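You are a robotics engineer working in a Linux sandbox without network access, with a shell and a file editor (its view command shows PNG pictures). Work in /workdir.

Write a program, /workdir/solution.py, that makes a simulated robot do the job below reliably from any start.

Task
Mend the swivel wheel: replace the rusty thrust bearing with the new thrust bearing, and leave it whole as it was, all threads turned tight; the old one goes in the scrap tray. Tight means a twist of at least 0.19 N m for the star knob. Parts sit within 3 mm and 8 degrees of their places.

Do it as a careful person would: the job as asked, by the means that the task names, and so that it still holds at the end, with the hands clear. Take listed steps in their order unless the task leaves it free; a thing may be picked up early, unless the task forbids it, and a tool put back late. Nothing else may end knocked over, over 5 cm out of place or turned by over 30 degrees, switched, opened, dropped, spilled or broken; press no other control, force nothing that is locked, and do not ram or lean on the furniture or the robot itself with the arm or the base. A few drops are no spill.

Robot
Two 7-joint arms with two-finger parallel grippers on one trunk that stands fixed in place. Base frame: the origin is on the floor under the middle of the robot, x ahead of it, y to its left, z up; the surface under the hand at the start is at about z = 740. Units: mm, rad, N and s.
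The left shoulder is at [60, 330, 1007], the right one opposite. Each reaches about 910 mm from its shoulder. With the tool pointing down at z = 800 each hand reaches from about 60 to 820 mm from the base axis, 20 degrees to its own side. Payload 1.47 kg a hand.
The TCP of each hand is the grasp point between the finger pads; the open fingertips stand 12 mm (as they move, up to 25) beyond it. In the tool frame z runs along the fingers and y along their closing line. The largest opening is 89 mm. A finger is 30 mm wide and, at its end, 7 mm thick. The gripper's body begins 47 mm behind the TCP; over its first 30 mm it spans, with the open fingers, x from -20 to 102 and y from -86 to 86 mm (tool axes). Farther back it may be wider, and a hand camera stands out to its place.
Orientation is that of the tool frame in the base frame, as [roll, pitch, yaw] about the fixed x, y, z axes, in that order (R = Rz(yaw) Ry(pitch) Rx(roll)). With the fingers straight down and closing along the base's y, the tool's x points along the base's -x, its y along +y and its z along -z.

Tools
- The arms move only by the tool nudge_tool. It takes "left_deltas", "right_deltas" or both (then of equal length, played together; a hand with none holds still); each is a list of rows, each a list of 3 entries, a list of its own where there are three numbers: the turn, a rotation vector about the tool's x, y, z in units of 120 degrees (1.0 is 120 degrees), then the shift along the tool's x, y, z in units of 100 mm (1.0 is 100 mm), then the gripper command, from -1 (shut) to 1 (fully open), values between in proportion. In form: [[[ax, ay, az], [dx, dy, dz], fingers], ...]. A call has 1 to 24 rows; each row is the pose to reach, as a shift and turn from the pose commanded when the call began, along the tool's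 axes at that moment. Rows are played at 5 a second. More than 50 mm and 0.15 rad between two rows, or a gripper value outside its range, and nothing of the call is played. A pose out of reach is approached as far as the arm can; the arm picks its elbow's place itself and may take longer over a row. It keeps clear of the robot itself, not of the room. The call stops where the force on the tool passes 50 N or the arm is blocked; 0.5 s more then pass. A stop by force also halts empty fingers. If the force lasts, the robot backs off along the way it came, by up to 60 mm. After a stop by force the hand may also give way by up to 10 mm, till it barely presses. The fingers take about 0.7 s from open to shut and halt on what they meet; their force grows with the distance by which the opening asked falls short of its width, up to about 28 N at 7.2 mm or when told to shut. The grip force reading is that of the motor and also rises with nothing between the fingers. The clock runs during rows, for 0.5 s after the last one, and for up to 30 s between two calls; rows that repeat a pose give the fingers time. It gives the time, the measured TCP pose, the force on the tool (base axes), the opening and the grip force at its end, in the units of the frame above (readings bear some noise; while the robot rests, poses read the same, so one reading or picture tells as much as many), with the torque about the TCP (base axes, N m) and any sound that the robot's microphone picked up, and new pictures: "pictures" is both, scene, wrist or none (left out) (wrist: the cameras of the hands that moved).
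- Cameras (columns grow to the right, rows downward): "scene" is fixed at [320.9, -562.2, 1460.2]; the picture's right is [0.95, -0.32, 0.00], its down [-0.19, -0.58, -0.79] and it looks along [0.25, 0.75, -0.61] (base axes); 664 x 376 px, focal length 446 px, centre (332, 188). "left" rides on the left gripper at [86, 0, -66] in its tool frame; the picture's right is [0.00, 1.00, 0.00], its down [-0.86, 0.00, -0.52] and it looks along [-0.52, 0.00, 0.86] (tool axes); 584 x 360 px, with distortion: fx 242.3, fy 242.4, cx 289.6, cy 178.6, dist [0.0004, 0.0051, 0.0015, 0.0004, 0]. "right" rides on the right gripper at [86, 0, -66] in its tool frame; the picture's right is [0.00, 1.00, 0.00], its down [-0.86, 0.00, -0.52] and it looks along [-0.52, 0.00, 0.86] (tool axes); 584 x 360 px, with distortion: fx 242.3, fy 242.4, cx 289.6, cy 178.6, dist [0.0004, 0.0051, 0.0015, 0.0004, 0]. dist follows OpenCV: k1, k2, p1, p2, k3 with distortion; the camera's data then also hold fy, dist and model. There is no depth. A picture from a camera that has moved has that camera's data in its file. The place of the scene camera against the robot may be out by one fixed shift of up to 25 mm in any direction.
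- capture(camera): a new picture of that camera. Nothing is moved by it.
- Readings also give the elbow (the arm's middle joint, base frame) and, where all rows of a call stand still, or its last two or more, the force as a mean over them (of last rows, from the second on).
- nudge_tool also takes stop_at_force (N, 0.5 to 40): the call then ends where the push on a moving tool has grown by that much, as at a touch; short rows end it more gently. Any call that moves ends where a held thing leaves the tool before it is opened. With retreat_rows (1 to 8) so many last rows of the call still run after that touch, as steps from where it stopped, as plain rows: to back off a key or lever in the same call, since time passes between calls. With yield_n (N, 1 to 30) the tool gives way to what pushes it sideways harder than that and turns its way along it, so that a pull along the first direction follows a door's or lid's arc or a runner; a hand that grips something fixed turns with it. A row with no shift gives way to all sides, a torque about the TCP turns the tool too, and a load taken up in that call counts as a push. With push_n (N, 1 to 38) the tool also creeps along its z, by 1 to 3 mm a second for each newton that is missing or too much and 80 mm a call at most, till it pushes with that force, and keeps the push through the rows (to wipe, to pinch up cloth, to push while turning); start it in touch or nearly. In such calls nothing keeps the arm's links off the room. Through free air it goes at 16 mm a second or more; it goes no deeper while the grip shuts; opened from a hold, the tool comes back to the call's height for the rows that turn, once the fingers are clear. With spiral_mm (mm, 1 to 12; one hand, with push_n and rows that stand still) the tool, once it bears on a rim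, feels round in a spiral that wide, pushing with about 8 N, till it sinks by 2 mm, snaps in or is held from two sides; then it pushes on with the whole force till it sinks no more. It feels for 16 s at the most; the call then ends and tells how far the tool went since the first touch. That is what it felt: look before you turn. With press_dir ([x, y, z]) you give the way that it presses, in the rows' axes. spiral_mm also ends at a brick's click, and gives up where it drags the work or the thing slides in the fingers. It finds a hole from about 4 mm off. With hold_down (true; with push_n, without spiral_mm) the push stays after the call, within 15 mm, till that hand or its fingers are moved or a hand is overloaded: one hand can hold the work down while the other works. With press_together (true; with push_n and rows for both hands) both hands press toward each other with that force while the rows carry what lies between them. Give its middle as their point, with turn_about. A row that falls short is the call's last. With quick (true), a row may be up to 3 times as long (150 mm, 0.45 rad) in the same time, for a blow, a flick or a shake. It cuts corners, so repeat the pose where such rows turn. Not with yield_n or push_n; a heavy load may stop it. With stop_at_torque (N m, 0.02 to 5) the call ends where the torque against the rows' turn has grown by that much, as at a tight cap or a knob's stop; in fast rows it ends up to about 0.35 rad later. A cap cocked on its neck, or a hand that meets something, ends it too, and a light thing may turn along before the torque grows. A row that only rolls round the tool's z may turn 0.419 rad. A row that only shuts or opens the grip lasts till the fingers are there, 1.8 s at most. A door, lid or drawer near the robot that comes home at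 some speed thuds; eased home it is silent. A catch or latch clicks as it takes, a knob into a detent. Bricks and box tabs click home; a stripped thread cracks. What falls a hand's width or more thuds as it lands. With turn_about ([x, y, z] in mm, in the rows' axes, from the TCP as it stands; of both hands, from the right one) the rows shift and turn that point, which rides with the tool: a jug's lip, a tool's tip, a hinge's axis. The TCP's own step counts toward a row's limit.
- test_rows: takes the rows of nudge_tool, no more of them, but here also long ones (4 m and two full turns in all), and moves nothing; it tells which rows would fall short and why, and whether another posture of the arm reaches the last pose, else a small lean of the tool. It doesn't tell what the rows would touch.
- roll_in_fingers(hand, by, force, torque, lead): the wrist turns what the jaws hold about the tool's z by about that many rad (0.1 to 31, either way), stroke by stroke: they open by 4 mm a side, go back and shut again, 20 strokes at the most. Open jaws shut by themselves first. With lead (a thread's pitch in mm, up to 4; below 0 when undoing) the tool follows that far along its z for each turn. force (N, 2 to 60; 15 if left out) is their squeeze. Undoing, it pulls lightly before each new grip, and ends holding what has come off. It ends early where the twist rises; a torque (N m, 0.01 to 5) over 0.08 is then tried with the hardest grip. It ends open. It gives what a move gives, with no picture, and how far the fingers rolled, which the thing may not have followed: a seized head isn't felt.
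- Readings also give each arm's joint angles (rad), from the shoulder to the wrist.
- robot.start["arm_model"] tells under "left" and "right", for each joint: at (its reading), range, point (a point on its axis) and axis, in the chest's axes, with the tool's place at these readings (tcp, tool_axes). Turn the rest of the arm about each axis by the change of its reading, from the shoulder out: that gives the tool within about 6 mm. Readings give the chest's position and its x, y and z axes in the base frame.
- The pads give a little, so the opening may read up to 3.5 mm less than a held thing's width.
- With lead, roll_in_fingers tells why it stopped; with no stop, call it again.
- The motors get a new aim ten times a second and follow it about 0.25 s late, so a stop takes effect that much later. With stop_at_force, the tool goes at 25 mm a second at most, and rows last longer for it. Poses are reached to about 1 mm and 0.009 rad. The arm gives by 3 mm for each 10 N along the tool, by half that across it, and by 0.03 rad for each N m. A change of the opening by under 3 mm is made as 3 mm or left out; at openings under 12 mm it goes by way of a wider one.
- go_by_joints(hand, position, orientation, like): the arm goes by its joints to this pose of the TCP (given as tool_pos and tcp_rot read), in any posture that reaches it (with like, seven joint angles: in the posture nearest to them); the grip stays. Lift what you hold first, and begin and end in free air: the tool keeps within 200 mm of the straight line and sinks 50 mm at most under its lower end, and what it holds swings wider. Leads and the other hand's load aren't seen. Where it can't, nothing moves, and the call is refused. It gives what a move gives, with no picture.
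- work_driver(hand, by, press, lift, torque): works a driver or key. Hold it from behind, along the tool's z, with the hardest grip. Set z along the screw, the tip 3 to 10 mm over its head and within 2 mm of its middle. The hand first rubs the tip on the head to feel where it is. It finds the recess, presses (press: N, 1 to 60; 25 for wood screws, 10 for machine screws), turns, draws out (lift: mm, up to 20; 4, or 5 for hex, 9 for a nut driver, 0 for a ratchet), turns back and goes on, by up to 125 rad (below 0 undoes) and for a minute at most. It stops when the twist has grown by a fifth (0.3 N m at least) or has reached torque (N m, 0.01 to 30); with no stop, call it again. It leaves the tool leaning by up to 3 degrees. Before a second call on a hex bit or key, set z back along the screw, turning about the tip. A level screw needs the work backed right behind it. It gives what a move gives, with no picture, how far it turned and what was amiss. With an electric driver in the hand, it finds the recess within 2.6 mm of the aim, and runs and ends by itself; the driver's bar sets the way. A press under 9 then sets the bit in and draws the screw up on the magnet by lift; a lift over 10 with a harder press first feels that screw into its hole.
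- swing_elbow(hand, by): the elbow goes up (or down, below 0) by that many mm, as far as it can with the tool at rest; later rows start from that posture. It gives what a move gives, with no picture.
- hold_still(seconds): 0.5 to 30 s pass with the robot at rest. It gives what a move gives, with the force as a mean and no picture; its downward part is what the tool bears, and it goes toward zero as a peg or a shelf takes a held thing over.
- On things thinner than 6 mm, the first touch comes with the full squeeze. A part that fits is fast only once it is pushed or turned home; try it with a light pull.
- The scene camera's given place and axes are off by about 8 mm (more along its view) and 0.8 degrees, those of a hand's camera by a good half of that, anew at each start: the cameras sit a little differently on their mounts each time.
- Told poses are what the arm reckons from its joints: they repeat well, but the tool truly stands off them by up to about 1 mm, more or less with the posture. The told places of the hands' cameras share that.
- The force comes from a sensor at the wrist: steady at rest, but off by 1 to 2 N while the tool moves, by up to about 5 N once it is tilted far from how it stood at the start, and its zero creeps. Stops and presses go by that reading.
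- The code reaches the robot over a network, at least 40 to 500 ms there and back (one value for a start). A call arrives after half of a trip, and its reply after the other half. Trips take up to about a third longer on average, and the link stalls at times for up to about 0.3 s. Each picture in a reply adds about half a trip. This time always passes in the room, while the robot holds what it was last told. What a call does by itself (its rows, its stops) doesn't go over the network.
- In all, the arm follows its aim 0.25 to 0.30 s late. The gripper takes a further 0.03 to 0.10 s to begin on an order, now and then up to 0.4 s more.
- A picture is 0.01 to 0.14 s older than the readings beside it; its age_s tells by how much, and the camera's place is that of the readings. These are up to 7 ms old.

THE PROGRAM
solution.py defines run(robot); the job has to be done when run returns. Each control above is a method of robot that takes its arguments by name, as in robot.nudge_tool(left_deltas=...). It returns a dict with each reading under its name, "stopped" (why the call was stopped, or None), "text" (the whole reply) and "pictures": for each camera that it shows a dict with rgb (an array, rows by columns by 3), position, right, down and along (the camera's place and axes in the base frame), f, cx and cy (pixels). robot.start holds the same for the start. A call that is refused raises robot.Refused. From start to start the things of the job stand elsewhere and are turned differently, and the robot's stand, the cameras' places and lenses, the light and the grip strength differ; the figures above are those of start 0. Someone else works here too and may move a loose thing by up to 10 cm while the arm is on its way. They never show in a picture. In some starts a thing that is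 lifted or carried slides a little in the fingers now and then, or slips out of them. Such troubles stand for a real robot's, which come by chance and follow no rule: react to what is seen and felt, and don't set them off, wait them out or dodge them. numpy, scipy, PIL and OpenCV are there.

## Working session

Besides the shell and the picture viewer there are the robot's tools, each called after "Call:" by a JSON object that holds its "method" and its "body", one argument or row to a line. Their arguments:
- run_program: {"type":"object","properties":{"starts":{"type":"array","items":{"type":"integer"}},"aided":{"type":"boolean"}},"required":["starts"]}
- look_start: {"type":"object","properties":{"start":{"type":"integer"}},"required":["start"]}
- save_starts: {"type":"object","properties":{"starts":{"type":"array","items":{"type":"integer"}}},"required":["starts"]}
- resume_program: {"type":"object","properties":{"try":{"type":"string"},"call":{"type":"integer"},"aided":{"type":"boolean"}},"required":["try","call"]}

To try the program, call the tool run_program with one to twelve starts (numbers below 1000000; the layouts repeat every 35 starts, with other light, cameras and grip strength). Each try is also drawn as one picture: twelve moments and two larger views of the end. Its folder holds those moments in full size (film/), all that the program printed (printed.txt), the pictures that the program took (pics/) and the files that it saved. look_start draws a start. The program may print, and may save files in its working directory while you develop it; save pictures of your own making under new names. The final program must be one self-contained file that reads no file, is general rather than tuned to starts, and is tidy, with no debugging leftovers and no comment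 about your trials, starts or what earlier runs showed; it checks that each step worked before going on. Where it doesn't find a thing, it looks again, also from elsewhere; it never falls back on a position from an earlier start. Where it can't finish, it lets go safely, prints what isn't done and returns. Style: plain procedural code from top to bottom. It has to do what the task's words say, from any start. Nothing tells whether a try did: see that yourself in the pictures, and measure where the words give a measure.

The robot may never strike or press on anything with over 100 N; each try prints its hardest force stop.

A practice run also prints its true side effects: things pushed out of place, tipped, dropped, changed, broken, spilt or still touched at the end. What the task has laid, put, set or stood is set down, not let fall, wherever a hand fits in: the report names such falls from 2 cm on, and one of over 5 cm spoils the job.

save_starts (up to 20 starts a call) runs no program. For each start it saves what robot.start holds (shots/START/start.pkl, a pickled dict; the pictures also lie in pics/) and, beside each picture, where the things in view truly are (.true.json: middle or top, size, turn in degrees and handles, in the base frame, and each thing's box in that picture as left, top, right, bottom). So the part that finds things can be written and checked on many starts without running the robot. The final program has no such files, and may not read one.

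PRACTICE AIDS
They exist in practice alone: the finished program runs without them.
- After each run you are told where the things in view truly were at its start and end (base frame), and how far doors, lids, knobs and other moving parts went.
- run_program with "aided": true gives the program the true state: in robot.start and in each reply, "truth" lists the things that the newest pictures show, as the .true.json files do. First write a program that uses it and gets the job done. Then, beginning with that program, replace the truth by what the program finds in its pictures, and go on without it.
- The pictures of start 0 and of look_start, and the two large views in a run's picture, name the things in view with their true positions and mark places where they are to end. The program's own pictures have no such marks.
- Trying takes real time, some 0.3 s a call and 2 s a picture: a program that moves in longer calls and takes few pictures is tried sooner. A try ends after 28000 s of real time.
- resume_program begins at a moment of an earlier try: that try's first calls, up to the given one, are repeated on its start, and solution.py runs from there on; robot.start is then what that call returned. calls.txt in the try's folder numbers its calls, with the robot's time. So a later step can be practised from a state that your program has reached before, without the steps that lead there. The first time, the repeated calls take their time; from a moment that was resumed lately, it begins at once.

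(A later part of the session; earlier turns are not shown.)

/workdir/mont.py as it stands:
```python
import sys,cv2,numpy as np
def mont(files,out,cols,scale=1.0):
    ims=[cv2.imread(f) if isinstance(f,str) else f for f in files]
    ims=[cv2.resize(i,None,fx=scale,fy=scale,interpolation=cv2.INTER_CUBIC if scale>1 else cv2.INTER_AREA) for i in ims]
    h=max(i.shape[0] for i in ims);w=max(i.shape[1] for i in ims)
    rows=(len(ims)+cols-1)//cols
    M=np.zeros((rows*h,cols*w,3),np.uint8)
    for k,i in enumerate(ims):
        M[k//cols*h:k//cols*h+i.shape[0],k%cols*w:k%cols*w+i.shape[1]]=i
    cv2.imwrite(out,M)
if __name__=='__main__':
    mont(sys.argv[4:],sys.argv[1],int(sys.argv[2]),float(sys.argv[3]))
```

```bash
cd /workdir && sed -n 420,860p main.py
```

```text
    try:
        job["now"] = getattr(job["robot"], control)(**arguments)
    except job["robot"].Refused as refusal:
        raise Mishap(f"{control} was refused: {refusal}") from None
    return job["now"]["stopped"] or ""


def reading(name):
    return np.array(job["now"][f"{job['hand']}_{name}"], float)


def tool_pose():
    return Rotation.from_euler("xyz", reading("tcp_rot")).as_matrix(), reading("tool_pos")


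def pose_of(stance):
    """At yaw 0 the camera is on the robot's side; a lean over 0 lowers the camera's side."""
    return turn(UP, stance[3]) @ turn([0, 1, 0], -stance[4]) @ np.diag([-1.0, 1.0, -1.0]), np.array(stance[:3])


def bearing_from_shoulder(hand, stance):
    return heading(stance[:3] - job["shoulders"][hand])


def present_stance():
    """The stance of the working hand, with its yaw counted as the wrist is wound."""
    axes, position = tool_pose()
    wound = bearing_from_shoulder(job["hand"], position) + np.pi + SIDES[job["hand"]] * reading("joint angles")[6]
    yaw = wound + wrap(np.arctan2(-axes[0, 1], axes[1, 1]) - wound)
    return np.r_[position, yaw, np.arctan2(-axes[2, 0], -axes[2, 2])]


def unwound(target):
    """The same stance, with the yaw that the wrist gets to without passing the end of its roll."""
    yaw, line = present_stance()[3], bearing_from_shoulder(job["hand"], target)
    change = wrap(target[3] - yaw)
    return np.r_[target[:3], yaw + change if abs(change) < 0.2 else line + (target[3] - line) % (2 * np.pi), target[4]]


def strain(hand, stance):
    """How awkward a stance is for the arm; endless where it is out of reach."""
    along = pose_of(stance)[0][:, 2]
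    arm = stance[:3] - 247 * along - job["shoulders"][hand]
    slack = 649 - np.linalg.norm(arm - 76 * unit(arm - (arm @ along) * along))
    roll = abs(wrap(stance[3] - bearing_from_shoulder(hand, stance)))
    if slack < 0 or roll < 0.2 or stance[0] < 230:
        return np.inf
    return 0.15 * max(0, 30 - slack) + 4 * max(0, 0.6 - roll)


def play(rows, **options):
    """Play (turn, shift) rows with the working hand, and notice a load that has got away."""
    grip = float(np.clip(job["openings"][job["hand"]] / 44.5 - 1, -1, 1))
    rows = [[(np.array(spin) / np.radians(120)).tolist(), (np.array(shift) / 100).tolist(), grip] for spin, shift in rows]
    stopped = order("nudge_tool", **{job["hand"] + "_deltas": rows}, **options)
    name = job["held"]
    if name and ("held thing" in stopped or reading("grip_width") < 19):
        job["held"], job["traces"][name] = None, placed(THINGS[name]["middle"], chained(tool_pose(), job["hold"]))
        raise Mishap(f"the {name} slipped out of the fingers")
    return stopped


def stand_still(**options):
    return play([((0, 0, 0), (0, 0, 0))], **options)


def set_opening(opening):
    job["openings"][job["hand"]] = opening
    stand_still()


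def move(target, step=30.0, touch=None):
    """Go straight to a stance. With touch, stop at that force, and tell whether that happened."""
    target = unwound(target)
    for _ in range(8):
        (axes, here), start = tool_pose(), present_stance()
        count = int(max(np.linalg.norm((target - start)[:3]) / step, np.abs(target - start)[3:].sum() / 0.12)) + 1
        poses = [pose_of(start + (target - start) * row / count) for row in range(1, min(count, 24) + 1)]
        rows = [(Rotation.from_matrix(axes.T @ rotation).as_rotvec(), (origin - here) @ axes) for rotation, origin in poses]
        stopped = play(rows, **({"stop_at_force": touch} if touch else {}))
        if stopped and touch:
            return True
        if stopped or count <= 24:
            break
    miss = np.abs(target - present_stance())
    if stopped:
        raise Mishap(f"the hand was stopped: {stopped}")
    if miss[:3].max() > 6 or miss[3:].max() > 0.08:
        raise OutOfReach("the arm doesn't reach that far")
    return False


def height_map(margin, skip=None):
    """The height of whatever is known to stand on the table, widened by a margin."""
    bodies = [placed(hull, job["stack"]) for hull in [BOARD_HULL, STEM_CORE] + FIXTURE_HULLS]
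    for name, pose in job["places"].items():
        if name != skip:
            bodies += [placed(hull, pose) for hull in (TRAY_HULLS if name == "tray" else THINGS[name]["hulls"])]
    heights = np.full(GRID.shape[:2], job["stack"][1][2] + TABLE, np.float32)
    for body in sorted(bodies, key=lambda body: body[:, 2].max()):
        cv2.fillConvexPoly(heights, cv2.convexHull(np.stack(cells(body)[::-1], 1)), float(body[:, 2].max()))
    size = 2 * round(margin / CELL) + 1
    return cv2.dilate(heights, cv2.getStructuringElement(cv2.MORPH_ELLIPSE, (size, size)))


def cells(points):
    index = np.clip(np.round((points[:, :2] - GRID[0, 0]) / CELL), 0, np.array(GRID.shape[:2]) - 1).astype(np.int32)
    return index[:, 0], index[:, 1]


def rise(heights, points):
    """How far these points must go up to be clear of the height map."""
    return float((heights[cells(points)] - points[:, 2]).max())


def hand_cloud():
    """The working hand with its load, as points in the tool frame."""
    points = cloud(gripper_hulls(float(reading("grip_width"))))
    if job["held"]:
        points = np.vstack([points, placed(cloud(THINGS[job["held"]]["hulls"]), job["hold"])])
    return points


def is_near(target):
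    miss = np.abs(unwound(target) - present_stance())
    return miss[:3].max() < 8 and miss[3:].max() < 0.15


def travel(target):
    """Go to a stance: straight up, over all that is in the way like a taut string, and straight down."""
    if not is_near(target):
        heights, points = np.maximum(height_map(14), job["stack"][1][2] + TABLE + 30), hand_cloud()
        path = np.linspace(present_stance(), unwound(target), 30)
        clear = [stance[2] + 11 + rise(heights, placed(points, pose_of(stance))) for stance in path]
        clear = [max(clear[max(0, index - 1):index + 2]) for index in range(len(path))]
        lifts = np.maximum(0, clear - path[:, 2])
        path[:, 2] += lifts
        if lifts[0] > 2:
            move(path[0])
        while len(path) > 1:
            steps = np.arange(1, len(path))
            slopes = (path[1:, 2] - path[0, 2]) / steps
            path = path[steps[slopes >= np.maximum.accumulate(slopes - 3 / steps)].max():]
            move(path[0])
        if lifts[-1] == 0:
            return
    move(target)


def lift_clear(least=40.0):
    """Rise straight up, gently, till the hand and its load are over what they were among."""
    start = present_stance()
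    lift = max(least, 11 + rise(height_map(6), placed(hand_cloud(), pose_of(start))))
    return not move(start + RAISE * lift, step=5, touch=10)


def rest_stance(hand):
    return np.array([300.0, 400.0 * SIDES[hand], 1150.0, 0.8 * SIDES[hand], 0.0])


def use(hand):
    """Go on with this hand; the other one waits out of the way."""
    if hand != job["hand"]:
        (travel if job["stack"] else move)(rest_stance(job["hand"]))
        job["hand"] = hand
    if hand not in job["mounts"]:
        calibrate()


# ---------------------------------------------------------------- looking


def snapshot():
    stand_still(pictures="wrist")
    return job["now"]["pictures"][job["hand"]]


def calibrate():
    """Find where the hand's camera truly sits, from the outline of the fingers over the table."""
    side = SIDES[job["hand"]]
    for x, y, yaw in ((340, 160, 0.2), (300, 60, 0.5), (380, 260, 1.0)):
        move(np.array([x, side * y, 1100, side * yaw, -0.6]))
        sights = []
        for opening in (46, 89):
            set_opening(opening)
            picture = snapshot()
            told = chained(inverse(tool_pose()), told_camera(picture))
            sights.append((make_view(picture, told), finger_shape(float(reading("grip_width")))))
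        shifts = lattice(*[np.arange(-15, 15.1, 1.25)] * 3)
        scores = sum(likeness(view, fingers, (UNTURNED, np.zeros(3)), shifts) for view, fingers in sights)
        pose, share = max((fit(sights, (UNTURNED, shift), [5, 5, 5, 0.008, 0.008, 0.008], told[1])
                           for shift in shifts[np.argsort(-scores)[:6]]), key=lambda entry: entry[1])
        if share > 0.6:
            job["mounts"][job["hand"]] = chained(inverse(pose), told)
            return
    raise Mishap("the fingers aren't clear in the hand's camera")


def look():
    """A view from the working hand, less what its fingers hide."""
    picture = snapshot()
    view = make_view(picture, chained(tool_pose(), job["mounts"][job["hand"]]))
    view = masked(view, gripper_hulls(float(reading("grip_width")))[5:], tool_pose())
    if job["held"]:
        measure_hold(view)
        view = masked(view, THINGS[job["held"]]["hulls"], chained(tool_pose(), job["hold"]))
    return view


def look_at(point, nearest=180.0):
    """A view of a point from as near as the arms and the room allow."""
    heights, points, options = height_map(14), hand_cloud(), []
    axes, eye = job["mounts"][job["hand"]]
    for hand in [job["hand"]] if job["held"] else SIDES:
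        for distance, yaw, lean in lattice(nearest + np.array([0, 60, 140]), YAWS, (0, 0.3, -0.3, -0.6)):
            stance = np.r_[point - pose_of([0, 0, 0, yaw, lean])[0] @ (eye + distance * axes[:, 2]), yaw, lean]
            sight_line = np.linspace(placed(eye, pose_of(stance)), point, 20)[:-3]
            cost = strain(hand, stance) + distance / 10 + 6 * abs(lean) + effort(hand, stance)
            if cost < np.inf and rise(heights, placed(points, pose_of(stance))) < -11:
                options.append((cost + 40 * (rise(heights, sight_line) > 0), hand, stance))
    if not options:
        return None
    _, hand, stance = min(options, key=lambda option: option[0])
    try:
        use(hand)
        travel(stance)
    except OutOfReach:
        return None
    return look()


def effort(hand, stance):
    return abs(unwound(stance)[3] - present_stance()[3]) if hand == job["hand"] else 25.0


def measure_hold(view):
    """Bring up to date how the load sits in the fingers: likely as it was or slid down, else tipped, else anyhow."""
    name = job["held"]
    model, level = THINGS[name], pose_of([0, 0, 0, 0, present_stance()[4]])
    view = {**view, "camera": chained(level, job["mounts"][job["hand"]])}
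    if name != "knob":
        view["free"] = np.ones_like(view["free"])
    hold = chained(level, job["hold"])
    middle = placed(model["middle"], hold)
    turned = [hold[0] @ spin for spin in (spins(model) if name == "knob" else [UNTURNED])]
    tipped, fits = np.arange(-0.9, 0.91, 0.1), [(0.25, hold)]
    for doubt, tilts, sideways, give in ((0, [0.0], [0], 0.2), (0.05, tipped, [0], 0.4), (0.17, tipped, np.arange(-8, 8.1), 3)):
        poses = [centred(model, turn([0, 1, 0], tilt) @ way, middle) for tilt in tilts for way in turned]
        freedom = [give, 0.5, 3, 0.003, 0.1 if doubt else 0.02, 0.2 if name == "knob" else 0.01]
        pose, share = seek(view, model, poses, lattice(sideways, [0], np.arange(-14, 8.1)), freedom)
        fits.append((share - doubt, pose))
    job["hold"] = chained(inverse(level), max(fits, key=lambda entry: entry[0])[1])


def centred(model, rotation, middle):
    """The pose in the tool frame of a thing that the fingers have shut on."""
    across = model["corners"] @ rotation[1]
    origin = middle - rotation @ model["middle"]
    origin[1] = -(across.min() + across.max()) / 2
    return rotation, origin


def on_stem(name):
    offset = job["places"][name][1] - job["stack"][1]
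    return np.linalg.norm(offset[:2]) < 5 and -5 < offset[2] < STEM_TOP + 5


def colour_share(view, model, pose):
    """How much of a thing's patch in the picture has its colour."""
    patch = view["free"] - masked(view, model["hulls"], pose)["free"]
    return (view["colours"][model["colour"]] * patch).sum() / max(patch.sum(), 1)


def accept(view, name, pose, share):
    """Note a thing's pose if both its outline and its colour are there."""
    colour = colour_share(view, THINGS[name], pose)
    if share < 0.35 or colour < 0.15 or share + colour < 0.92:
        return False
    job["places"][name] = pose
    job["traces"][name] = placed(THINGS[name]["middle"], pose)
    return True


def see_on_stem(view, name):
    """Find a part on the stem: on its seat, unless it fits clearly better higher up."""
    model, (rotation, origin) = THINGS[name], job["stack"]
    if name != "knob":
        view = masked(view, [np.maximum(STEM_HULL, [-99, -99, SEATS[name] + model["corners"][:, 2].max()])], job["stack"])
    poses = [(spin @ rotation, origin + SEATS[name] * UP) for spin in spins(model)]
    seated = seek(view, model, poses, np.zeros((1, 3)), [0.8, 0.8, 0.3, 0.01, 0.01, 0.15])
    raised = seek(view, model, poses, lattice([0], [0], np.arange(0, STEM_TOP - SEATS[name] + 1)), [0.8, 0.8, 1.2, 0.01, 0.01, 0.15])
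    return accept(view, name, *(raised if raised[1] > seated[1] + 0.15 else seated))


def see_loose(view, name):
    """Find a loose thing in the view: first as it was last seen, then lying any way, anywhere."""
    model, view = THINGS[name], uncluttered(view, name)
    shifts, freedom = lattice(*[np.arange(-16, 16.1, 2)] * 2, [0]), [4, 4, 1.2, 0.005, 0.005, 0.15]
    if name in job["places"]:
        rotation, middle = job["places"][name][0], job["traces"][name]
        pose, share = seek(view, model, [resting(model, rotation, middle, level) for level in levels_at(middle)], shifts, freedom)
        if share > 0.6 and accept(view, name, pose, share):
            return True
    for spot in sightings(view, name)[:3]:
        poses = [resting(model, spin @ turn_onto(np.array(down, float), -UP), spot, level)
                 for down in model["rests"] for spin in spins(model, down[2] in (-1, 1)) for level in levels_at(spot)]
        if accept(view, name, *seek(view, model, poses, shifts, freedom)):
            return True
    return False


def see(view, name):
    over_stem = np.linalg.norm((job["traces"][name] - job["stack"][1])[:2]) < 30
    return over_stem and see_on_stem(view, name) or see_loose(view, name)


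def surveys(name):
    """Views of the table from one side after another; till a thing was first seen, those of the start."""
    if name not in job["traces"]:
        yield from job["first views"]
    for offset in ((-160, 0), (0, 160), (0, -160), (100, 0), (-200, 250), (-200, -250), (120, 250), (120, -250)):
        view = look_at(placed(np.array([*offset, TABLE]), job["stack"]), 330)
        if view:
            yield view
    picture = job["robot"].capture(camera="scene")["pictures"]["scene"]
    yield make_view(picture, told_camera(picture))


def find(name):
    """Look for a thing where it was last, then all round, and go near to make sure."""
    job["places"].pop(name, None)
    table = job["stack"][1][2] + TABLE
    nearest = 280 if name == "tray" else 180
    if name in job["traces"]:
        trace = job["traces"][name]
        if np.linalg.norm((trace - job["stack"][1])[:2]) < 30:
            view = look_at(job["stack"][1] + (SEATS[name] + 25) * UP)
            if view and see_on_stem(view, name):
                return
        view = look_at(np.r_[trace[:2], table + 15], nearest + 50)
        if view and see_loose(view, name):
            return
    for far_view in surveys(name):
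        for spot in sightings(far_view, name)[:2]:
            view = look_at(spot, nearest)
            if view and see_loose(view, name):
                return
    raise Mishap(f"the {name} isn't to be seen")


def guess_stack(views):
    """The likeliest place for a dark knob over a blue tube over a rusty ring."""
    places = lattice(np.arange(250, 900, 5), np.arange(-500, 500, 5), [ROUGH_TABLE_HEIGHT - TABLE])
    votes = np.zeros(len(places))
    for view in views:
        facing = unit((view["camera"][1] - places) * [1, 1, 0])
        seen = [sample(blur(view["colours"][colour] * view["free"], 1.5),
                       project(view, places + radius * facing + height * UP).reshape(-1, 200, 2)).ravel()
                for colour, radius, height in (("dark", 0, 88), ("blue", 15, 26), ("rust", 19, 8))]
        votes += np.prod(np.array(seen) + 0.15, axis=0)
    return places[votes.argmax()]


def measure_stack(guess):
    """Fit the knob from three sides for the stem's place, and the bracket for the way it faces."""
    knob, line = THINGS["knob"], bearing_from_shoulder(job["hand"], guess)
    side = SIDES[job["hand"]]
    move(np.r_[guess + [-45 * np.cos(line), -45 * np.sin(line), 160], line + 0.5 * side, 0])
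    shifts = lattice(*[np.arange(-24, 24.1, 3)] * 2, np.arange(-24, 24.1, 8))
    freedom = [5, 5, 5, 0.003, 0.003, 0.2]
    pose, share = seek(look(), knob, [(spin, guess + SEATS["knob"] * UP) for spin in spins(knob)], shifts, freedom)
    if share < 0.4:
        return False
    views = []
    for angle in (0.5, 0.5 + np.pi / 2, 0.5 + np.pi):
        move(np.r_[pose[1] + 58 * UP, line + angle * side, 0])
        views.append(look())
        pose, share = fit([(view, knob) for view in views], pose, freedom)
    origin = pose[1] - SEATS["knob"] * UP
    views = [masked(masked(view, knob["hulls"], pose), THINGS["collar"]["hulls"], (UNTURNED, origin + SEATS["collar"] * UP))
             for view in views]
    bracket, seat = THINGS["bracket"], origin + SEATS["bracket"] * UP
    spin = max(spins(bracket), key=lambda spin: sum(likeness(view, bracket, (spin, seat), np.zeros((1, 3)))[0] for view in views))
    (rotation, _), bracket_share = fit([(view, bracket) for view in views], (spin, seat), [1, 1, 1, 0.003, 0.003, 0.2])
    if share < 0.45 or bracket_share < 0.3:
        return False
    job["stack"] = turn(UP, heading(rotation[:, 0])), origin
    for name in ("rusty bearing", "bracket", "collar", "knob"):
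        job["places"][name] = pose if name == "knob" else (job["stack"][0], origin + SEATS[name] * UP)
        job["traces"][name] = job["places"][name][1]
    return True


def find_stack():
    pictures = job["robot"].start["pictures"]
    job["first views"] = [make_view(pictures[camera], told_camera(pictures[camera])) for camera in sorted(pictures)]
    views = list(job["first views"])
    for x, y in ((330, 60), (420, 250), (420, -80)):
        guess = guess_stack(views)
        job["main"] = min(SIDES, key=lambda hand: np.linalg.norm(guess - job["shoulders"][hand]) + 10 * SIDES[hand])
        if not job["mounts"]:
            job["hand"] = next(hand for hand in SIDES if hand != job["main"])
        use(job["main"])
        if measure_stack(guess):
            return
        move(np.array([x, SIDES[job["hand"]] * y, 1120, 0.3 * SIDES[job["hand"]], 0]))
        views.append(look())
    raise Mishap("the swivel wheel isn't to be seen")


# ---------------------------------------------------------------- planning


def grip_lines(name):
    """The directions along which the fingers can shut on a thing, each with the points that they meet."""
    model, pose = THINGS[name], job["places"][name]
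    corners = placed(model["corners"], pose)
    if name == "bracket":
        lines = [(pose[0][:, 1], corners), (pose[0][:, 0], placed(model["hulls"][0], pose))]
    elif abs(pose[0][2, 2]) < 0.95:
        lines = [(unit(np.cross(UP, pose[0][:, 2])), corners)]
    else:
        angles = heading(pose[0][:, 0]) + np.arange(5) * 2 * np.pi / 5 if name == "knob" else YAWS[:12]
        lines = [(turn(UP, angle)[:, 0], corners) for angle in angles]
    return [(sign * line, body) for line, body in lines for sign in (1, -1) if abs(line[2]) < 0.35]


def upright_lean(hold):
    """The lean of the hand at which its load stands upright."""
    return np.arctan2(-hold[0][0, 2], -hold[0][2, 2])


def plan_pick(name, goal):
    """The best grip on a thing: hand, stance, width, and the thing's pose in the tool frame."""
    model, pose = THINGS[name], job["places"][name]
    heights, wide = height_map(6), height_map(16, skip=name)
    floor = placed(model["corners"], pose)[:, 2].min()
    lift_off = job["stack"][1][2] + STEM_TOP + 11 - floor if on_stem(name) else 45
    best = {}
    for number, (line, body) in enumerate(grip_lines(name)):
        across = unit(line * [1, 1, 0])
```

```bash
cd /workdir && sed -n 860,1300p main.py; cat dbg.py
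```

```text
        across = unit(line * [1, 1, 0])
        width, yaw = np.ptp(body @ across), heading(across) - np.pi / 2
        middle = placed(model["middle"] * ([1, 0, 1] if len(body) < len(model["corners"]) else 1), pose)
        middle += across * ((body @ across).min() + width / 2 - middle @ across)
        straighten = turn_onto(line, across)
        gripped = straighten @ pose[0], middle + straighten @ (pose[1] - middle)
        points, reach = cloud(gripper_hulls(min(89, width + 18))), tip_reach(width)
        for lean, ahead in lattice(LEANS, np.arange(0, 13, 2), [0])[:, :2]:
            axes = pose_of([0, 0, 0, yaw, lean])[0]
            tip = middle - 9 * UP + np.sign(lean) * ahead * np.cross(across, UP)
            hand_points = placed(points, (axes, tip - reach * axes[:, 2]))
            lift = max(0, 2 + rise(heights, hand_points), 2 + floor - tip[2] + 15 * abs(np.sin(lean)))
            stance = np.r_[tip - reach * axes[:, 2] + lift * UP, yaw, lean]
            sideways, _, depth = (tip + lift * UP - middle) @ axes
            bite = min(depth, 14 - abs(sideways), 7)
            if bite < 1.2 or (lean == 0 and ahead):
                continue
            hold = chained(inverse(pose_of(stance)), gripped)
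            left_over = abs(upright_lean(hold) - np.clip(upright_lean(hold), min(LEANS), max(LEANS)))
            cost = -3 * bite + 5 * abs(lean) + 0.1 * ahead + 40 * left_over + 4 * (width < 35 and name == "bracket")
            cost += 3 * (rise(wide, hand_points + lift * UP) > 0)
            for hand in [job["main"]] if on_stem(name) else SIDES:
                total = cost + strain(hand, stance) + strain(hand, stance + RAISE * lift_off) + effort(hand, stance)
                key = hand, lean, number if name == "bracket" else 0
                if total < best.get(key, (np.inf,))[0]:
                    best[key] = total, hand, stance, width, hold
    options = [option[1:] for option in sorted(best.values(), key=lambda option: option[0])]
    if not options:
        raise Mishap(f"there is no room to take the {name}")
    return next((option for option in options if goal == "table" or plan_put(option[0], name, *option[2:], goal)), options[0])


def free_spots(hand):
    """Places on the table with room all round, which both hands reach."""
    table = job["stack"][1][2] + TABLE
    spots = lattice(np.arange(300, 700, 10), np.arange(-220, 221, 20), [table])
    spots = spots[height_map(70)[cells(spots)] < table + 1]
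    for taken in job["taken spots"]:
        spots = spots[np.linalg.norm(spots - taken, axis=1) > 70]
    spans = np.max([np.linalg.norm((spots - shoulder)[:, :2], axis=1) for shoulder in job["shoulders"].values()], axis=0)
    cost = np.linalg.norm(spots - job["stack"][1], axis=1) + 3 * np.maximum(0, spans - 680)
    return spots[np.argsort(cost)[:4]]


def plan_put(hand, name, width, hold, goal):
    """Where a load goes down: the spot, the stance at which it lands, the lowest one, and the one above."""
    model, upright = THINGS[name], upright_lean(hold)
    lean, yaws, tilts = np.clip(upright, min(LEANS) - 0.1, max(LEANS) + 0.1), YAWS, (0, 0.15, -0.15, 0.3, -0.3)
    if goal != "table" and abs(lean - upright) > 0.01:
        return None
    if goal == "stem":
        if hand != job["main"] or (name == "knob" and abs(upright) > 0.12):
            return None
        spots, tilts = [job["stack"][1] + (STEM_TOP - 1 if name == "knob" else SEATS[name]) * UP], [0]
        if name == "knob":
            yaws = [bearing_from_shoulder(hand, spots[0]) - 0.8]
        if name == "bracket":
            yaws = [heading(job["stack"][0][:, 0]) - heading((pose_of([0, 0, 0, 0, lean])[0] @ hold[0])[:, 0])]
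    else:
        spots = [job["places"]["tray"][1] + 4 * UP] if goal == "tray" else free_spots(hand)
    heights, wide = height_map(6, skip=name), height_map(16, skip=name)
    points, load = cloud(gripper_hulls(width + 14)), placed(cloud(model["hulls"]), hold)
    anchor = hold[1] if goal == "stem" else placed(model["middle"], hold)
    options = []
    for (rank, yaw, tilt) in lattice(range(len(spots)), yaws, tilts):
        spot, axes = spots[int(rank)], pose_of([0, 0, 0, yaw, lean + tilt])[0]
        landing = np.r_[spot - axes @ anchor, yaw, lean + tilt]
        landing[2] = spot[2] - (placed(model["corners"], hold) @ axes[2]).min()
        hand_points = placed(points, pose_of(landing))
        hand_lift = rise(heights, hand_points) + 1 + tip_reach(width) - tip_reach(width + 14)
        hover = landing + RAISE * max(14 if goal == "stem" else 45, 11 + rise(heights, placed(load, pose_of(landing))))
        cost = strain(hand, landing) + strain(hand, hover) + effort(hand, landing) + 2 * rank + 40 * abs(tilt)
        cost += max(0, hand_lift) + 3 * (rise(wide, hand_points) > max(0, hand_lift))
        if hand_lift < 16 and cost < np.inf:
            options.append((cost, spot, landing, landing + RAISE * max(-6, hand_lift), hover))
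    return min(options, key=lambda option: option[0])[1:] if options else None


# ---------------------------------------------------------------- the work


def take_hold(name, hold):
    job["held"], job["hold"] = name, hold
    job["openings"][job["hand"]] = 0
    del job["places"][name]


def let_go():
    name, job["held"] = job["held"], None
    if name:
        job["places"][name] = chained(tool_pose(), job["hold"])
        job["traces"][name] = placed(THINGS[name]["middle"], job["places"][name])
    set_opening(min(89, max(44, float(reading("grip_width")) + 14)))


def confirm(name):
    """See the thing from where the hand is, or else go and find it."""
    if not see(look(), name):
        find(name)


def pick(name, goal):
    for _ in range(6):
        hand, stance, width, hold = plan_pick(name, goal)
        use(hand)
        job["openings"][hand] = min(89, width + 18)
        travel(stance + 45 * RAISE)
        confirm(name)
        if reached(name, goal):
            return
        hand, stance, width, hold = plan_pick(name, goal)
        if hand == job["hand"] and is_near(stance + 45 * RAISE):
            break
    else:
        raise Mishap(f"the {name} doesn't stay in one place")
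    job["openings"][hand] = min(89, width + 18)
    move(stance + 40 * RAISE)
    if move(stance, step=4, touch=7):
        raise Mishap(f"the fingers met something on the way to the {name}")
    hold = chained(inverse(tool_pose()), chained(pose_of(stance), hold))
    set_opening(0)
    if abs(reading("grip_width") - width) > 6 or reading("grip_width") < 19:
        raise Mishap(f"the fingers missed the {name}")
    take_hold(name, hold)
    if not lift_clear():
        move(stance, step=3, touch=10)
        let_go()
        raise Mishap(f"the {name} sticks")
    look()


def reach_for_knob():
    """Bring the open fingers round the knob on the stem."""
    use(job["main"])
    job["openings"][job["hand"]] = 64
    start, height = present_stance(), job["places"]["knob"][1][2] + 35
    yaw = start[3] if is_near(np.r_[job["stack"][1][:2], start[2:]]) else bearing_from_shoulder(job["hand"], job["stack"][1]) + np.pi
    stance = np.r_[job["stack"][1][:2], height, yaw, 0]
    travel(stance + 24 * RAISE)
    if move(stance, step=4, touch=7):
        raise Mishap("the fingers met something on the way to the knob")


def roll_knob(direction, torque):
    """Turn the knob stroke by stroke till the wrist tells why it can go no further."""
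    for _ in range(6):
        move(np.r_[job["stack"][1][:2], present_stance()[2:4], 0])
        stopped = order("roll_in_fingers", hand=job["hand"], by=31 * direction, force=25, torque=torque,
                        lead=THREAD_PITCH * direction)
        if stopped:
            return stopped
    return "it turns on and on"


def unscrew():
    reach_for_knob()
    hold = chained(inverse(tool_pose()), job["places"]["knob"])
    stopped = roll_knob(-1, 0.8)
    if "come off" not in stopped:
        raise Mishap(f"the knob didn't come off: {stopped}")
    take_hold("knob", hold)
    if not lift_clear(10):
        let_go()
        raise Mishap("the knob is still on its thread")
    look()


def start_thread(unloaded):
    """Give the knob most of a turn under a light push, and tell by a light pull whether it has caught."""
    about = (job["hold"][1] * [1, 1, 0]).tolist()
    axis = tool_pose()[0].T @ -UP
    play([(axis * angle, (0, 0, 0)) for angle in np.linspace(0, 2.2, 18)[1:]], push_n=5, turn_about=about)
    play([(axis * angle, (0, 0, 0)) for angle in np.linspace(0, 2.2, 18)[1:]], push_n=5, turn_about=about)
    for _ in range(6):
        play([((0, 0, 0), (0, 0, -1.0))] * 3)
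        if reading("contact_force")[2] < unloaded - 2.5:
            play([((0, 0, 0), (0, 0, 0.8))])
            return True
    return False


def slip_over_stem(name, landing, lowest):
    """Lead a ring or tube over the stem's tip and shoulder, feeling for the hole where it catches."""
    top = landing + RAISE * (STEM_TOP - SEATS[name])
    move(top + 8 * RAISE)
    move(top + 3 * RAISE)
    if move(top - 9 * RAISE, step=1.5, touch=3) or move(top - 21 * RAISE, step=1.5, touch=10):
        stand_still(push_n=6, spiral_mm=4, press_dir=(-UP @ tool_pose()[0]).tolist())
        lowest = np.r_[present_stance()[:2], lowest[2:]]
    if top[2] - 6 > present_stance()[2] > lowest[2]:
        move(lowest, step=2, touch=8)
    return present_stance()[2] < max(landing[2], lowest[2]) + 6


def lower(name, goal, landing, lowest, hover):
    """Take the load down from above its place, and tell whether it can be let go there."""
    if goal == "stem" and name != "knob":
        return slip_over_stem(name, landing, lowest)
    unloaded = reading("contact_force")[2]
    move(hover - 5 * RAISE)
    move(np.maximum(landing + 8 * RAISE, lowest), step=5, touch=4)
    touched = move(lowest, step=1.5, touch=3)
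    landed = present_stance()[2] < max(landing[2], lowest[2]) + 6
    return landed and (goal != "stem" or touched and start_thread(unloaded))


def put(name, goal):
    """Set the load down at its goal or, where that can't be done from this grip, on the table."""
    nudges = [(0, 0), (0, 0), (2, 0), (-2, 0), (0, 2), (0, -2)]
    for _ in range(14):
        width = float(reading("grip_width"))
        if goal != "table" and not (nudges and plan_put(job["hand"], name, width, job["hold"], goal)):
            goal = "table"
        plan = plan_put(job["hand"], name, width, job["hold"], goal)
        if not plan:
            break
        travel(plan[3])
        view = look()
        if goal == "tray" and not see_loose(view, "tray"):
            find("tray")
        plan = plan_put(job["hand"], name, width, job["hold"], goal)
        if not plan or not is_near(np.r_[plan[3][:2], present_stance()[2], plan[3][3:]]):
            continue
        spot, stances = plan[0], np.array(plan[1:])
        if goal == "stem":
            stances[:, :2] += nudges.pop(0)
        if lower(name, goal, *stances):
            let_go()
            lift_clear(24 if name == "knob" and goal == "stem" else 45)
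            confirm(name)
            return
        if goal == "table":
            job["taken spots"].append(spot)
        if not lift_clear(5):
            let_go()
            raise Mishap(f"the {name} sticks")
        look()
    raise Mishap(f"there is nowhere to put the {name}")


def reached(name, goal):
    if name not in job["places"]:
        return False
    rotation, origin = pose = job["places"][name]
    height = origin[2] - job["stack"][1][2]
    if goal == "stem":
        askew = name == "bracket" and abs(wrap(heading(rotation[:, 0]) - heading(job["stack"][0][:, 0]))) > 0.08
        return on_stem(name) and not askew and (name == "knob" or height < SEATS[name] + 2.5)
    in_tray = placed(placed(THINGS[name]["middle"], pose), inverse(job["places"]["tray"]))
    in_tray = np.abs(in_tray[:2]).max() < 52 and in_tray[2] < 30
    return in_tray if goal == "tray" else not in_tray and rotation[2, 2] > 0.97 and height < BOARD + 4


def back_off():
    """After a mishap: open an empty hand, and draw straight up."""
    try:
        if not job["held"]:
            let_go()
        lift_clear(20)
    except Mishap as mishap:
        print(mishap)


def transfer(name, goal):
    """Bring a part to the table, the tray or the stem, whatever befalls it on the way."""
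    unsure = False
    for _ in range(8):
        try:
            if not job["held"]:
                if unsure or name not in job["places"]:
                    find(name)
                if reached(name, goal):
                    return
                if name == "knob" and on_stem(name):
                    unscrew()
                else:
                    pick(name, goal)
            if job["held"]:
                put(name, goal)
            unsure = False
        except Mishap as mishap:
            print(f"Trying again: {mishap}.")
            back_off()
            unsure = True
    if not reached(name, goal):
        raise Mishap(f"the {name} couldn't be brought to the {goal}")


def feels_tight():
    """Grip the knob and twist on in small steps, till the wrist reads the torque that is wanted."""
    move(np.r_[job["stack"][1][:2], present_stance()[2], bearing_from_shoulder(job["hand"], job["stack"][1]) + np.pi, 0])
    unloaded = reading("wrist_torque")[2]
    set_opening(0)
    twist = 0.0
    for _ in range(12):
        play([((0, 0, 0.02), (0, 0, 0))] * 3)
        twist = reading("wrist_torque")[2] - unloaded
        if twist > TIGHT:
            break
    set_opening(64)
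    return twist > TIGHT


def tighten():
    for _ in range(4):
        try:
            transfer("knob", "stem")
            reach_for_knob()
            roll_knob(1, TIGHT)
            tight = feels_tight()
            lift_clear(24)
            confirm("knob")
            if tight and on_stem("knob") and job["places"]["knob"][1][2] < job["stack"][1][2] + SEATS["knob"] + 2.5:
                return
        except Mishap as mishap:
            print(f"Trying again: {mishap}.")
            back_off()
    raise Mishap("the knob isn't tight on its seat")


def withdraw():
    """Set down whatever is still held, and take the hand out of the way."""
    try:
        if job["held"]:
            travel(np.r_[free_spots(job["hand"])[0] + 90 * UP, present_stance()[3:]])
            move(present_stance() - 90 * RAISE, step=2, touch=4)
            let_go()
            lift_clear()
        if job["stack"]:
            travel(rest_stance(job["hand"]))
    except Mishap as mishap:
        print(f"The hand isn't clear: {mishap}.")


def run(robot):
    start = robot.start
    chest = np.array(start["chest axes"]).T, np.array(start["chest position"])
    job.clear()
    job.update({"robot": robot, "now": start, "hand": "left", "held": None, "stack": None, "places": {}, "traces": {},
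                "mounts": {}, "taken spots": [], "openings": {hand: 89 for hand in SIDES},
                "shoulders": {hand: placed(np.array(start["arm_model"][hand]["point"][0]), chest) for hand in SIDES}})
    steps = [("knob", "table"), ("collar", "table"), ("bracket", "table"), ("rusty bearing", "tray"),
             ("new bearing", "stem"), ("bracket", "stem"), ("collar", "stem"), ("knob", "stem")]
    try:
        find_stack()
        find("tray")
        find("new bearing")
        while steps:
            transfer(*steps[0])
            steps.pop(0)
        tighten()
        print("The new bearing is in, the knob is tight, and the rusty bearing is in the tray.")
    except Mishap as mishap:
        print(f"Stopped: {mishap}. Not done:", *(f"{name} to the {goal}," for name, goal in steps), "tightening the knob.")
    withdraw()


# ======== debug tail
import pickle as _pk, copy as _cp, time as _tm, traceback as _tb
np.set_printoptions(precision=1, suppress=True, linewidth=220)
_D = {"n": 0, "truth": {}, "rec": [], "f": None, "depth": 0, "pic": None}
_NAMES = {"rusty bearing": "rusty thrust bearing", "new bearing": "new thrust bearing", "collar": "height collar",
          "bracket": "swivel bracket", "knob": "star knob", "tray": "scrap tray"}


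def _log(*a):
    if _D["f"]:
        print(f"{_D['n']:3d} {job['now']['time']:6.1f}", "  " * _D["depth"] + " ".join(str(x) for x in a), file=_D["f"], flush=True)


def _st(s):
    return f"[{s[0]:.1f} {s[1]:.1f} {s[2]:.1f} y{np.degrees(s[3]):.0f} l{s[4]:.2f}]"


def _centre(name, pose):
    c = placed(THINGS[name]["corners"], pose)
    return (c.min(0) + c.max(0)) / 2


def _err(name, pose):
    t = _D["truth"].get(_NAMES[name])
    tilt = np.degrees(np.arccos(np.clip(pose[0][2, 2], -1, 1)))
    s = f"at {_centre(name, pose)} tilt {tilt:.0f}"
    return s + (f" ERR {_centre(name, pose) - t['centre']} ttilt {t.get('tilt')}" if t else "")


class _Proxy:
    def __init__(self, robot):
        self._r, self.start, self.Refused = robot, robot.start, robot.Refused

    def __getattr__(self, control):
        def call(**k):
            try:
                r = getattr(self._r, control)(**k)
            except self._r.Refused as e:
                _log("REFUSED", control, e)
                raise
            _D["n"] += 1
            if r.get("truth"):
                _D["truth"] = {t["name"]: t for t in r["truth"]}
            if r.get("pictures"):
                _D["pic"] = (_D["n"], list(r["pictures"])[0])
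            if "time" in r:
                job["now"] = r
                o = {a: b for a, b in k.items() if not a.endswith("deltas")}
                n = len(k.get("left_deltas") or k.get("right_deltas") or [])
                _log(".", job["hand"][0], "" if control == "nudge_tool" else control, n, o or "", _st(present_stance()), "w", reading("grip_width"),
                     "F", reading("contact_force"), f"Tz {reading('wrist_torque')[2]:.2f}", ("STOP " + r["stopped"]) if r["stopped"] else "",
                     ("SOUND " + str(r["sound"])) if r.get("sound") else "")
                extra = [l for l in r["text"].split("\n") if not l.startswith(("left_", "right_", "chest", "time"))]
                if any(w in r["text"] for w in ("thud", "click", "crack", "short")) or control == "roll_in_fingers":
                    _log("  TEXT", " | ".join(extra)[:400])
            return r
        return call


def _state():
    s = {k: _cp.deepcopy(v) for k, v in job.items() if k not in ("robot", "now") and not k.startswith("first")}
    s["now"] = {k: v for k, v in job["now"].items() if k not in ("pictures", "text", "arm_model")}
    return s


def _wrap(fname, before=None, after=None, record=False):
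    inner = globals()[fname]

    def outer(*a, **k):
        if record:
            _D["rec"].append({"f": fname, "args": [x for x in a if isinstance(x, str)], "job": _state(), "pic": _D["pic"], "truth": _D["truth"]})
        if before:
            _log(fname, before(*a, **k))
        _D["depth"] += bool(before)
        t0 = _tm.process_time()
        try:
            r = inner(*a, **k)
        except Mishap as e:
            _log("!!", fname, e)
            raise
        finally:
            _D["depth"] -= bool(before)
        if after:
            _log("=", fname, after(r, *a, **k), f"({_tm.process_time() - t0:.1f}s)")
        return r
    globals()[fname] = outer


def _colour(view, name, pose):
    return colour_share(view, THINGS[name], pose)


_seek = seek


def seek(*a, **k):
    r = _seek(*a, **k)
    _D.setdefault("shares", []).append(round(r[1], 2))
    return r


def _shares():
    return _D.pop("shares", [])


_wrap("accept", after=lambda r, v, n, p, s: f"{n} {r} share {s:.2f} col {_colour(v, n, p):.2f} {_err(n, p)} {_shares()[-2:]}")
_wrap("measure_hold", record=True, after=lambda r, v: f"{job['held']} {_shares()} mid {placed(THINGS[job['held']]['middle'], job['hold'])} up {upright_lean(job['hold']):.2f} "
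      + _err(job["held"], chained(tool_pose(), job["hold"])))
_wrap("see_loose", record=True)
_wrap("see_on_stem", record=True)
_wrap("calibrate", before=lambda: job["hand"], after=lambda r: job["mounts"][job["hand"]][1])
_wrap("measure_stack", before=lambda g: g, after=lambda r, g: (r, _shares(), job["stack"] and (job["stack"][1], round(np.degrees(heading(job["stack"][0][:, 0])), 1), _err("knob", job["places"]["knob"]))))
_wrap("plan_pick", after=lambda r, n, g: f"{n} {r[0]} {_st(r[1])} w {r[2]:.1f}")
for _f in ("find", "transfer", "pick", "put"):
    _wrap(_f, before=lambda *a: a)
for _f in ("unscrew", "tighten", "withdraw", "back_off", "let_go"):
    _wrap(_f, before=lambda *a: "")
for _f in ("start_thread", "feels_tight"):
    _wrap(_f, before=lambda *a: "", after=lambda r, *a: r)
_run = run


def run(robot):
    _D.update(n=0, rec=[], f=open("log.txt", "w"), depth=0, truth={t["name"]: t for t in robot.start.get("truth") or []})
    try:
        _run(_Proxy(robot))
    except Exception:
        _log(_tb.format_exc())
        raise
    finally:
        _pk.dump(_D["rec"], open("rec.pkl", "wb"))
        _D["f"].close()
```

```bash
cd /workdir && ls runs | tail -12; cat sm.sh; cat off.py; cat t16.py; cat ed.py
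```

```text
010_start4
010_start6
011_start0
012_start0
013_start0
013_start7
014_start1
014_start21
014_start23
014_start3
014_start7
014_start9
# summary of a run's log: bash sm.sh RUNDIR
grep -v ' \. ' $1/log.txt | grep -v 'let_go\|plan_pick [a-z ]* \(left\|right\)\|fingers rolled' | sed -E 's/ +/ /g; s/\([0-9.]+s\)//; s/np.float64//; s/measure_hold/H/; s/accept/A/; s/ bearing//; s/at \[[^]]*\] //' | cut -c1-${2:-150}
"""offline helpers for rec.pkl"""
import main as M, pickle, json, numpy as np, cv2, glob
from mont import mont
np.set_printoptions(precision=1,suppress=True,linewidth=200)
NAMES = {"rusty bearing": "rusty thrust bearing", "new bearing": "new thrust bearing", "collar": "height collar","bracket": "swivel bracket", "knob": "star knob", "tray": "scrap tray"}
def rundir(r): return sorted(glob.glob(f'runs/{r}*'))[0]
def recs(r): 
    R=pickle.load(open(rundir(r)+'/rec.pkl','rb'))
    for x in R: x['dir']=rundir(r)
    return R
def loadpic(d,n,cam):
    calls=[int(l.split()[0]) for l in open(d+'/log.txt') if "'pictures': 'wrist'" in l]
    files=sorted((f[:-4] for f in glob.glob(d+'/pics/*.png') if 'scene' not in f and '/000_' not in f),key=lambda f:int(f.split('/')[-1].split('_')[0]))
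    f=files[calls.index(n)]
    c=json.load(open(f+'.json')); c['rgb']=cv2.imread(f+'.png')[...,::-1].copy(); return c
def restore(rec):
    import copy
    M.job.clear(); M.job.update(copy.deepcopy(rec['job']))
    pic=loadpic(rec['dir'],*rec['pic'])
    M.job['now']['pictures']={rec['pic'][1]:pic}
    return pic
def viewof(rec,mask_held=True):
    pic=restore(rec); j=M.job
    v=M.make_view(pic,M.chained(M.tool_pose(),j['mounts'][j['hand']]))
    v=M.masked(v,M.gripper_hulls(float(M.reading('grip_width')))[5:],M.tool_pose())
    if j['held'] and mask_held: v=M.masked(v,M.THINGS[j['held']]['hulls'],M.chained(M.tool_pose(),j['hold']))
    return v
def centre(name,pose):
    c=M.placed(M.THINGS[name]['corners'],pose); return (c.min(0)+c.max(0))/2
def truepose(rec,name,rot=np.eye(3)):
    t=rec['truth'].get(NAMES[name])
    if not t: return None
    return rot,np.array(t['centre'])-centre(name,(rot,np.zeros(3)))
def draw(view,items,size=420,pad=18,gamma=0.7,text=''):
    px=[M.visible_edges(view,m,p)[1] for m,p,*_ in items]
    a=np.vstack(px); H,W=view['free'].shape
    x0,y0=np.clip(a.min(0)-pad,0,[W-20,H-20]).astype(int); x1,y1=np.clip(a.max(0)+pad,[x0+10,y0+10],[W,H]).astype(int)
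    k=size/max(x1-x0,y1-y0)
    im=(255*(view['rgb'][y0:y1,x0:x1,::-1]/255)**gamma).astype(np.uint8)
    im=cv2.resize(im,None,fx=k,fy=k,interpolation=cv2.INTER_CUBIC)
    for p,it,col in zip(px,items,[(0,255,0),(0,0,255),(255,0,0)]):
        if len(it)>2 and not it[2]: continue
        for u,v in p: cv2.circle(im,(int((u-x0+.5)*k),int((v-y0+.5)*k)),1,col,-1)
    cv2.putText(im,text,(3,14),0,0.45,(255,255,255))
    return im
"""replay see_* records"""
from off import *
import sys
sk=M.seek; S=[]
def seek(*a): r=sk(*a); S.append(round(r[1],2)); return r
M.seek=seek
ac=M.accept
def accept(v,n,p,s):
    r=ac(v,n,p,s); t=cur['truth'].get(NAMES[n])
    e=centre(n,p)-t['centre'] if t else None
    flag='' if (e is not None and np.abs(e).max()<5)==r else ' <<<<'
    if flag or len(sys.argv)>2 and sys.argv[2] in n+'all': print(cur['dir'][5:],cur['pic'][0],cur['f'][4:],n,r,S[-2:],f"{s:.2f} col {M.colour_share(v,M.THINGS[n],p):.2f}",e,flag)
    return r
M.accept=accept
for d in sorted(glob.glob(f'runs/{sys.argv[1]}*')):
  for cur in recs(d[5:]):
    if cur['f']=='measure_hold': continue
    v=viewof(cur); S.clear(); getattr(M,cur['f'])(v,*cur['args'])
"""edit helper: replace whole top-level functions in main.py"""
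import re
def get(): return open('/workdir/main.py').read()
def put(s): open('/workdir/main.py','w').write(s)
def func(name,new):
    s=get(); m=re.search(r'^def '+name+r'\(.*?(?=^\S|\Z)',s,re.S|re.M) if False else None
    i=s.index('\ndef '+name+'(')+1
    m=re.search(r'\n\n\n(?=\S)|\Z',s[i:]); j=i+m.start()
    put(s[:i]+new.strip('\n')+s[j:] if new.strip() else s[:i]+s[j:].lstrip('\n'))
def rep(a,b):
    s=get(); assert s.count(a)==1,(s.count(a),a); put(s.replace(a,b))
```

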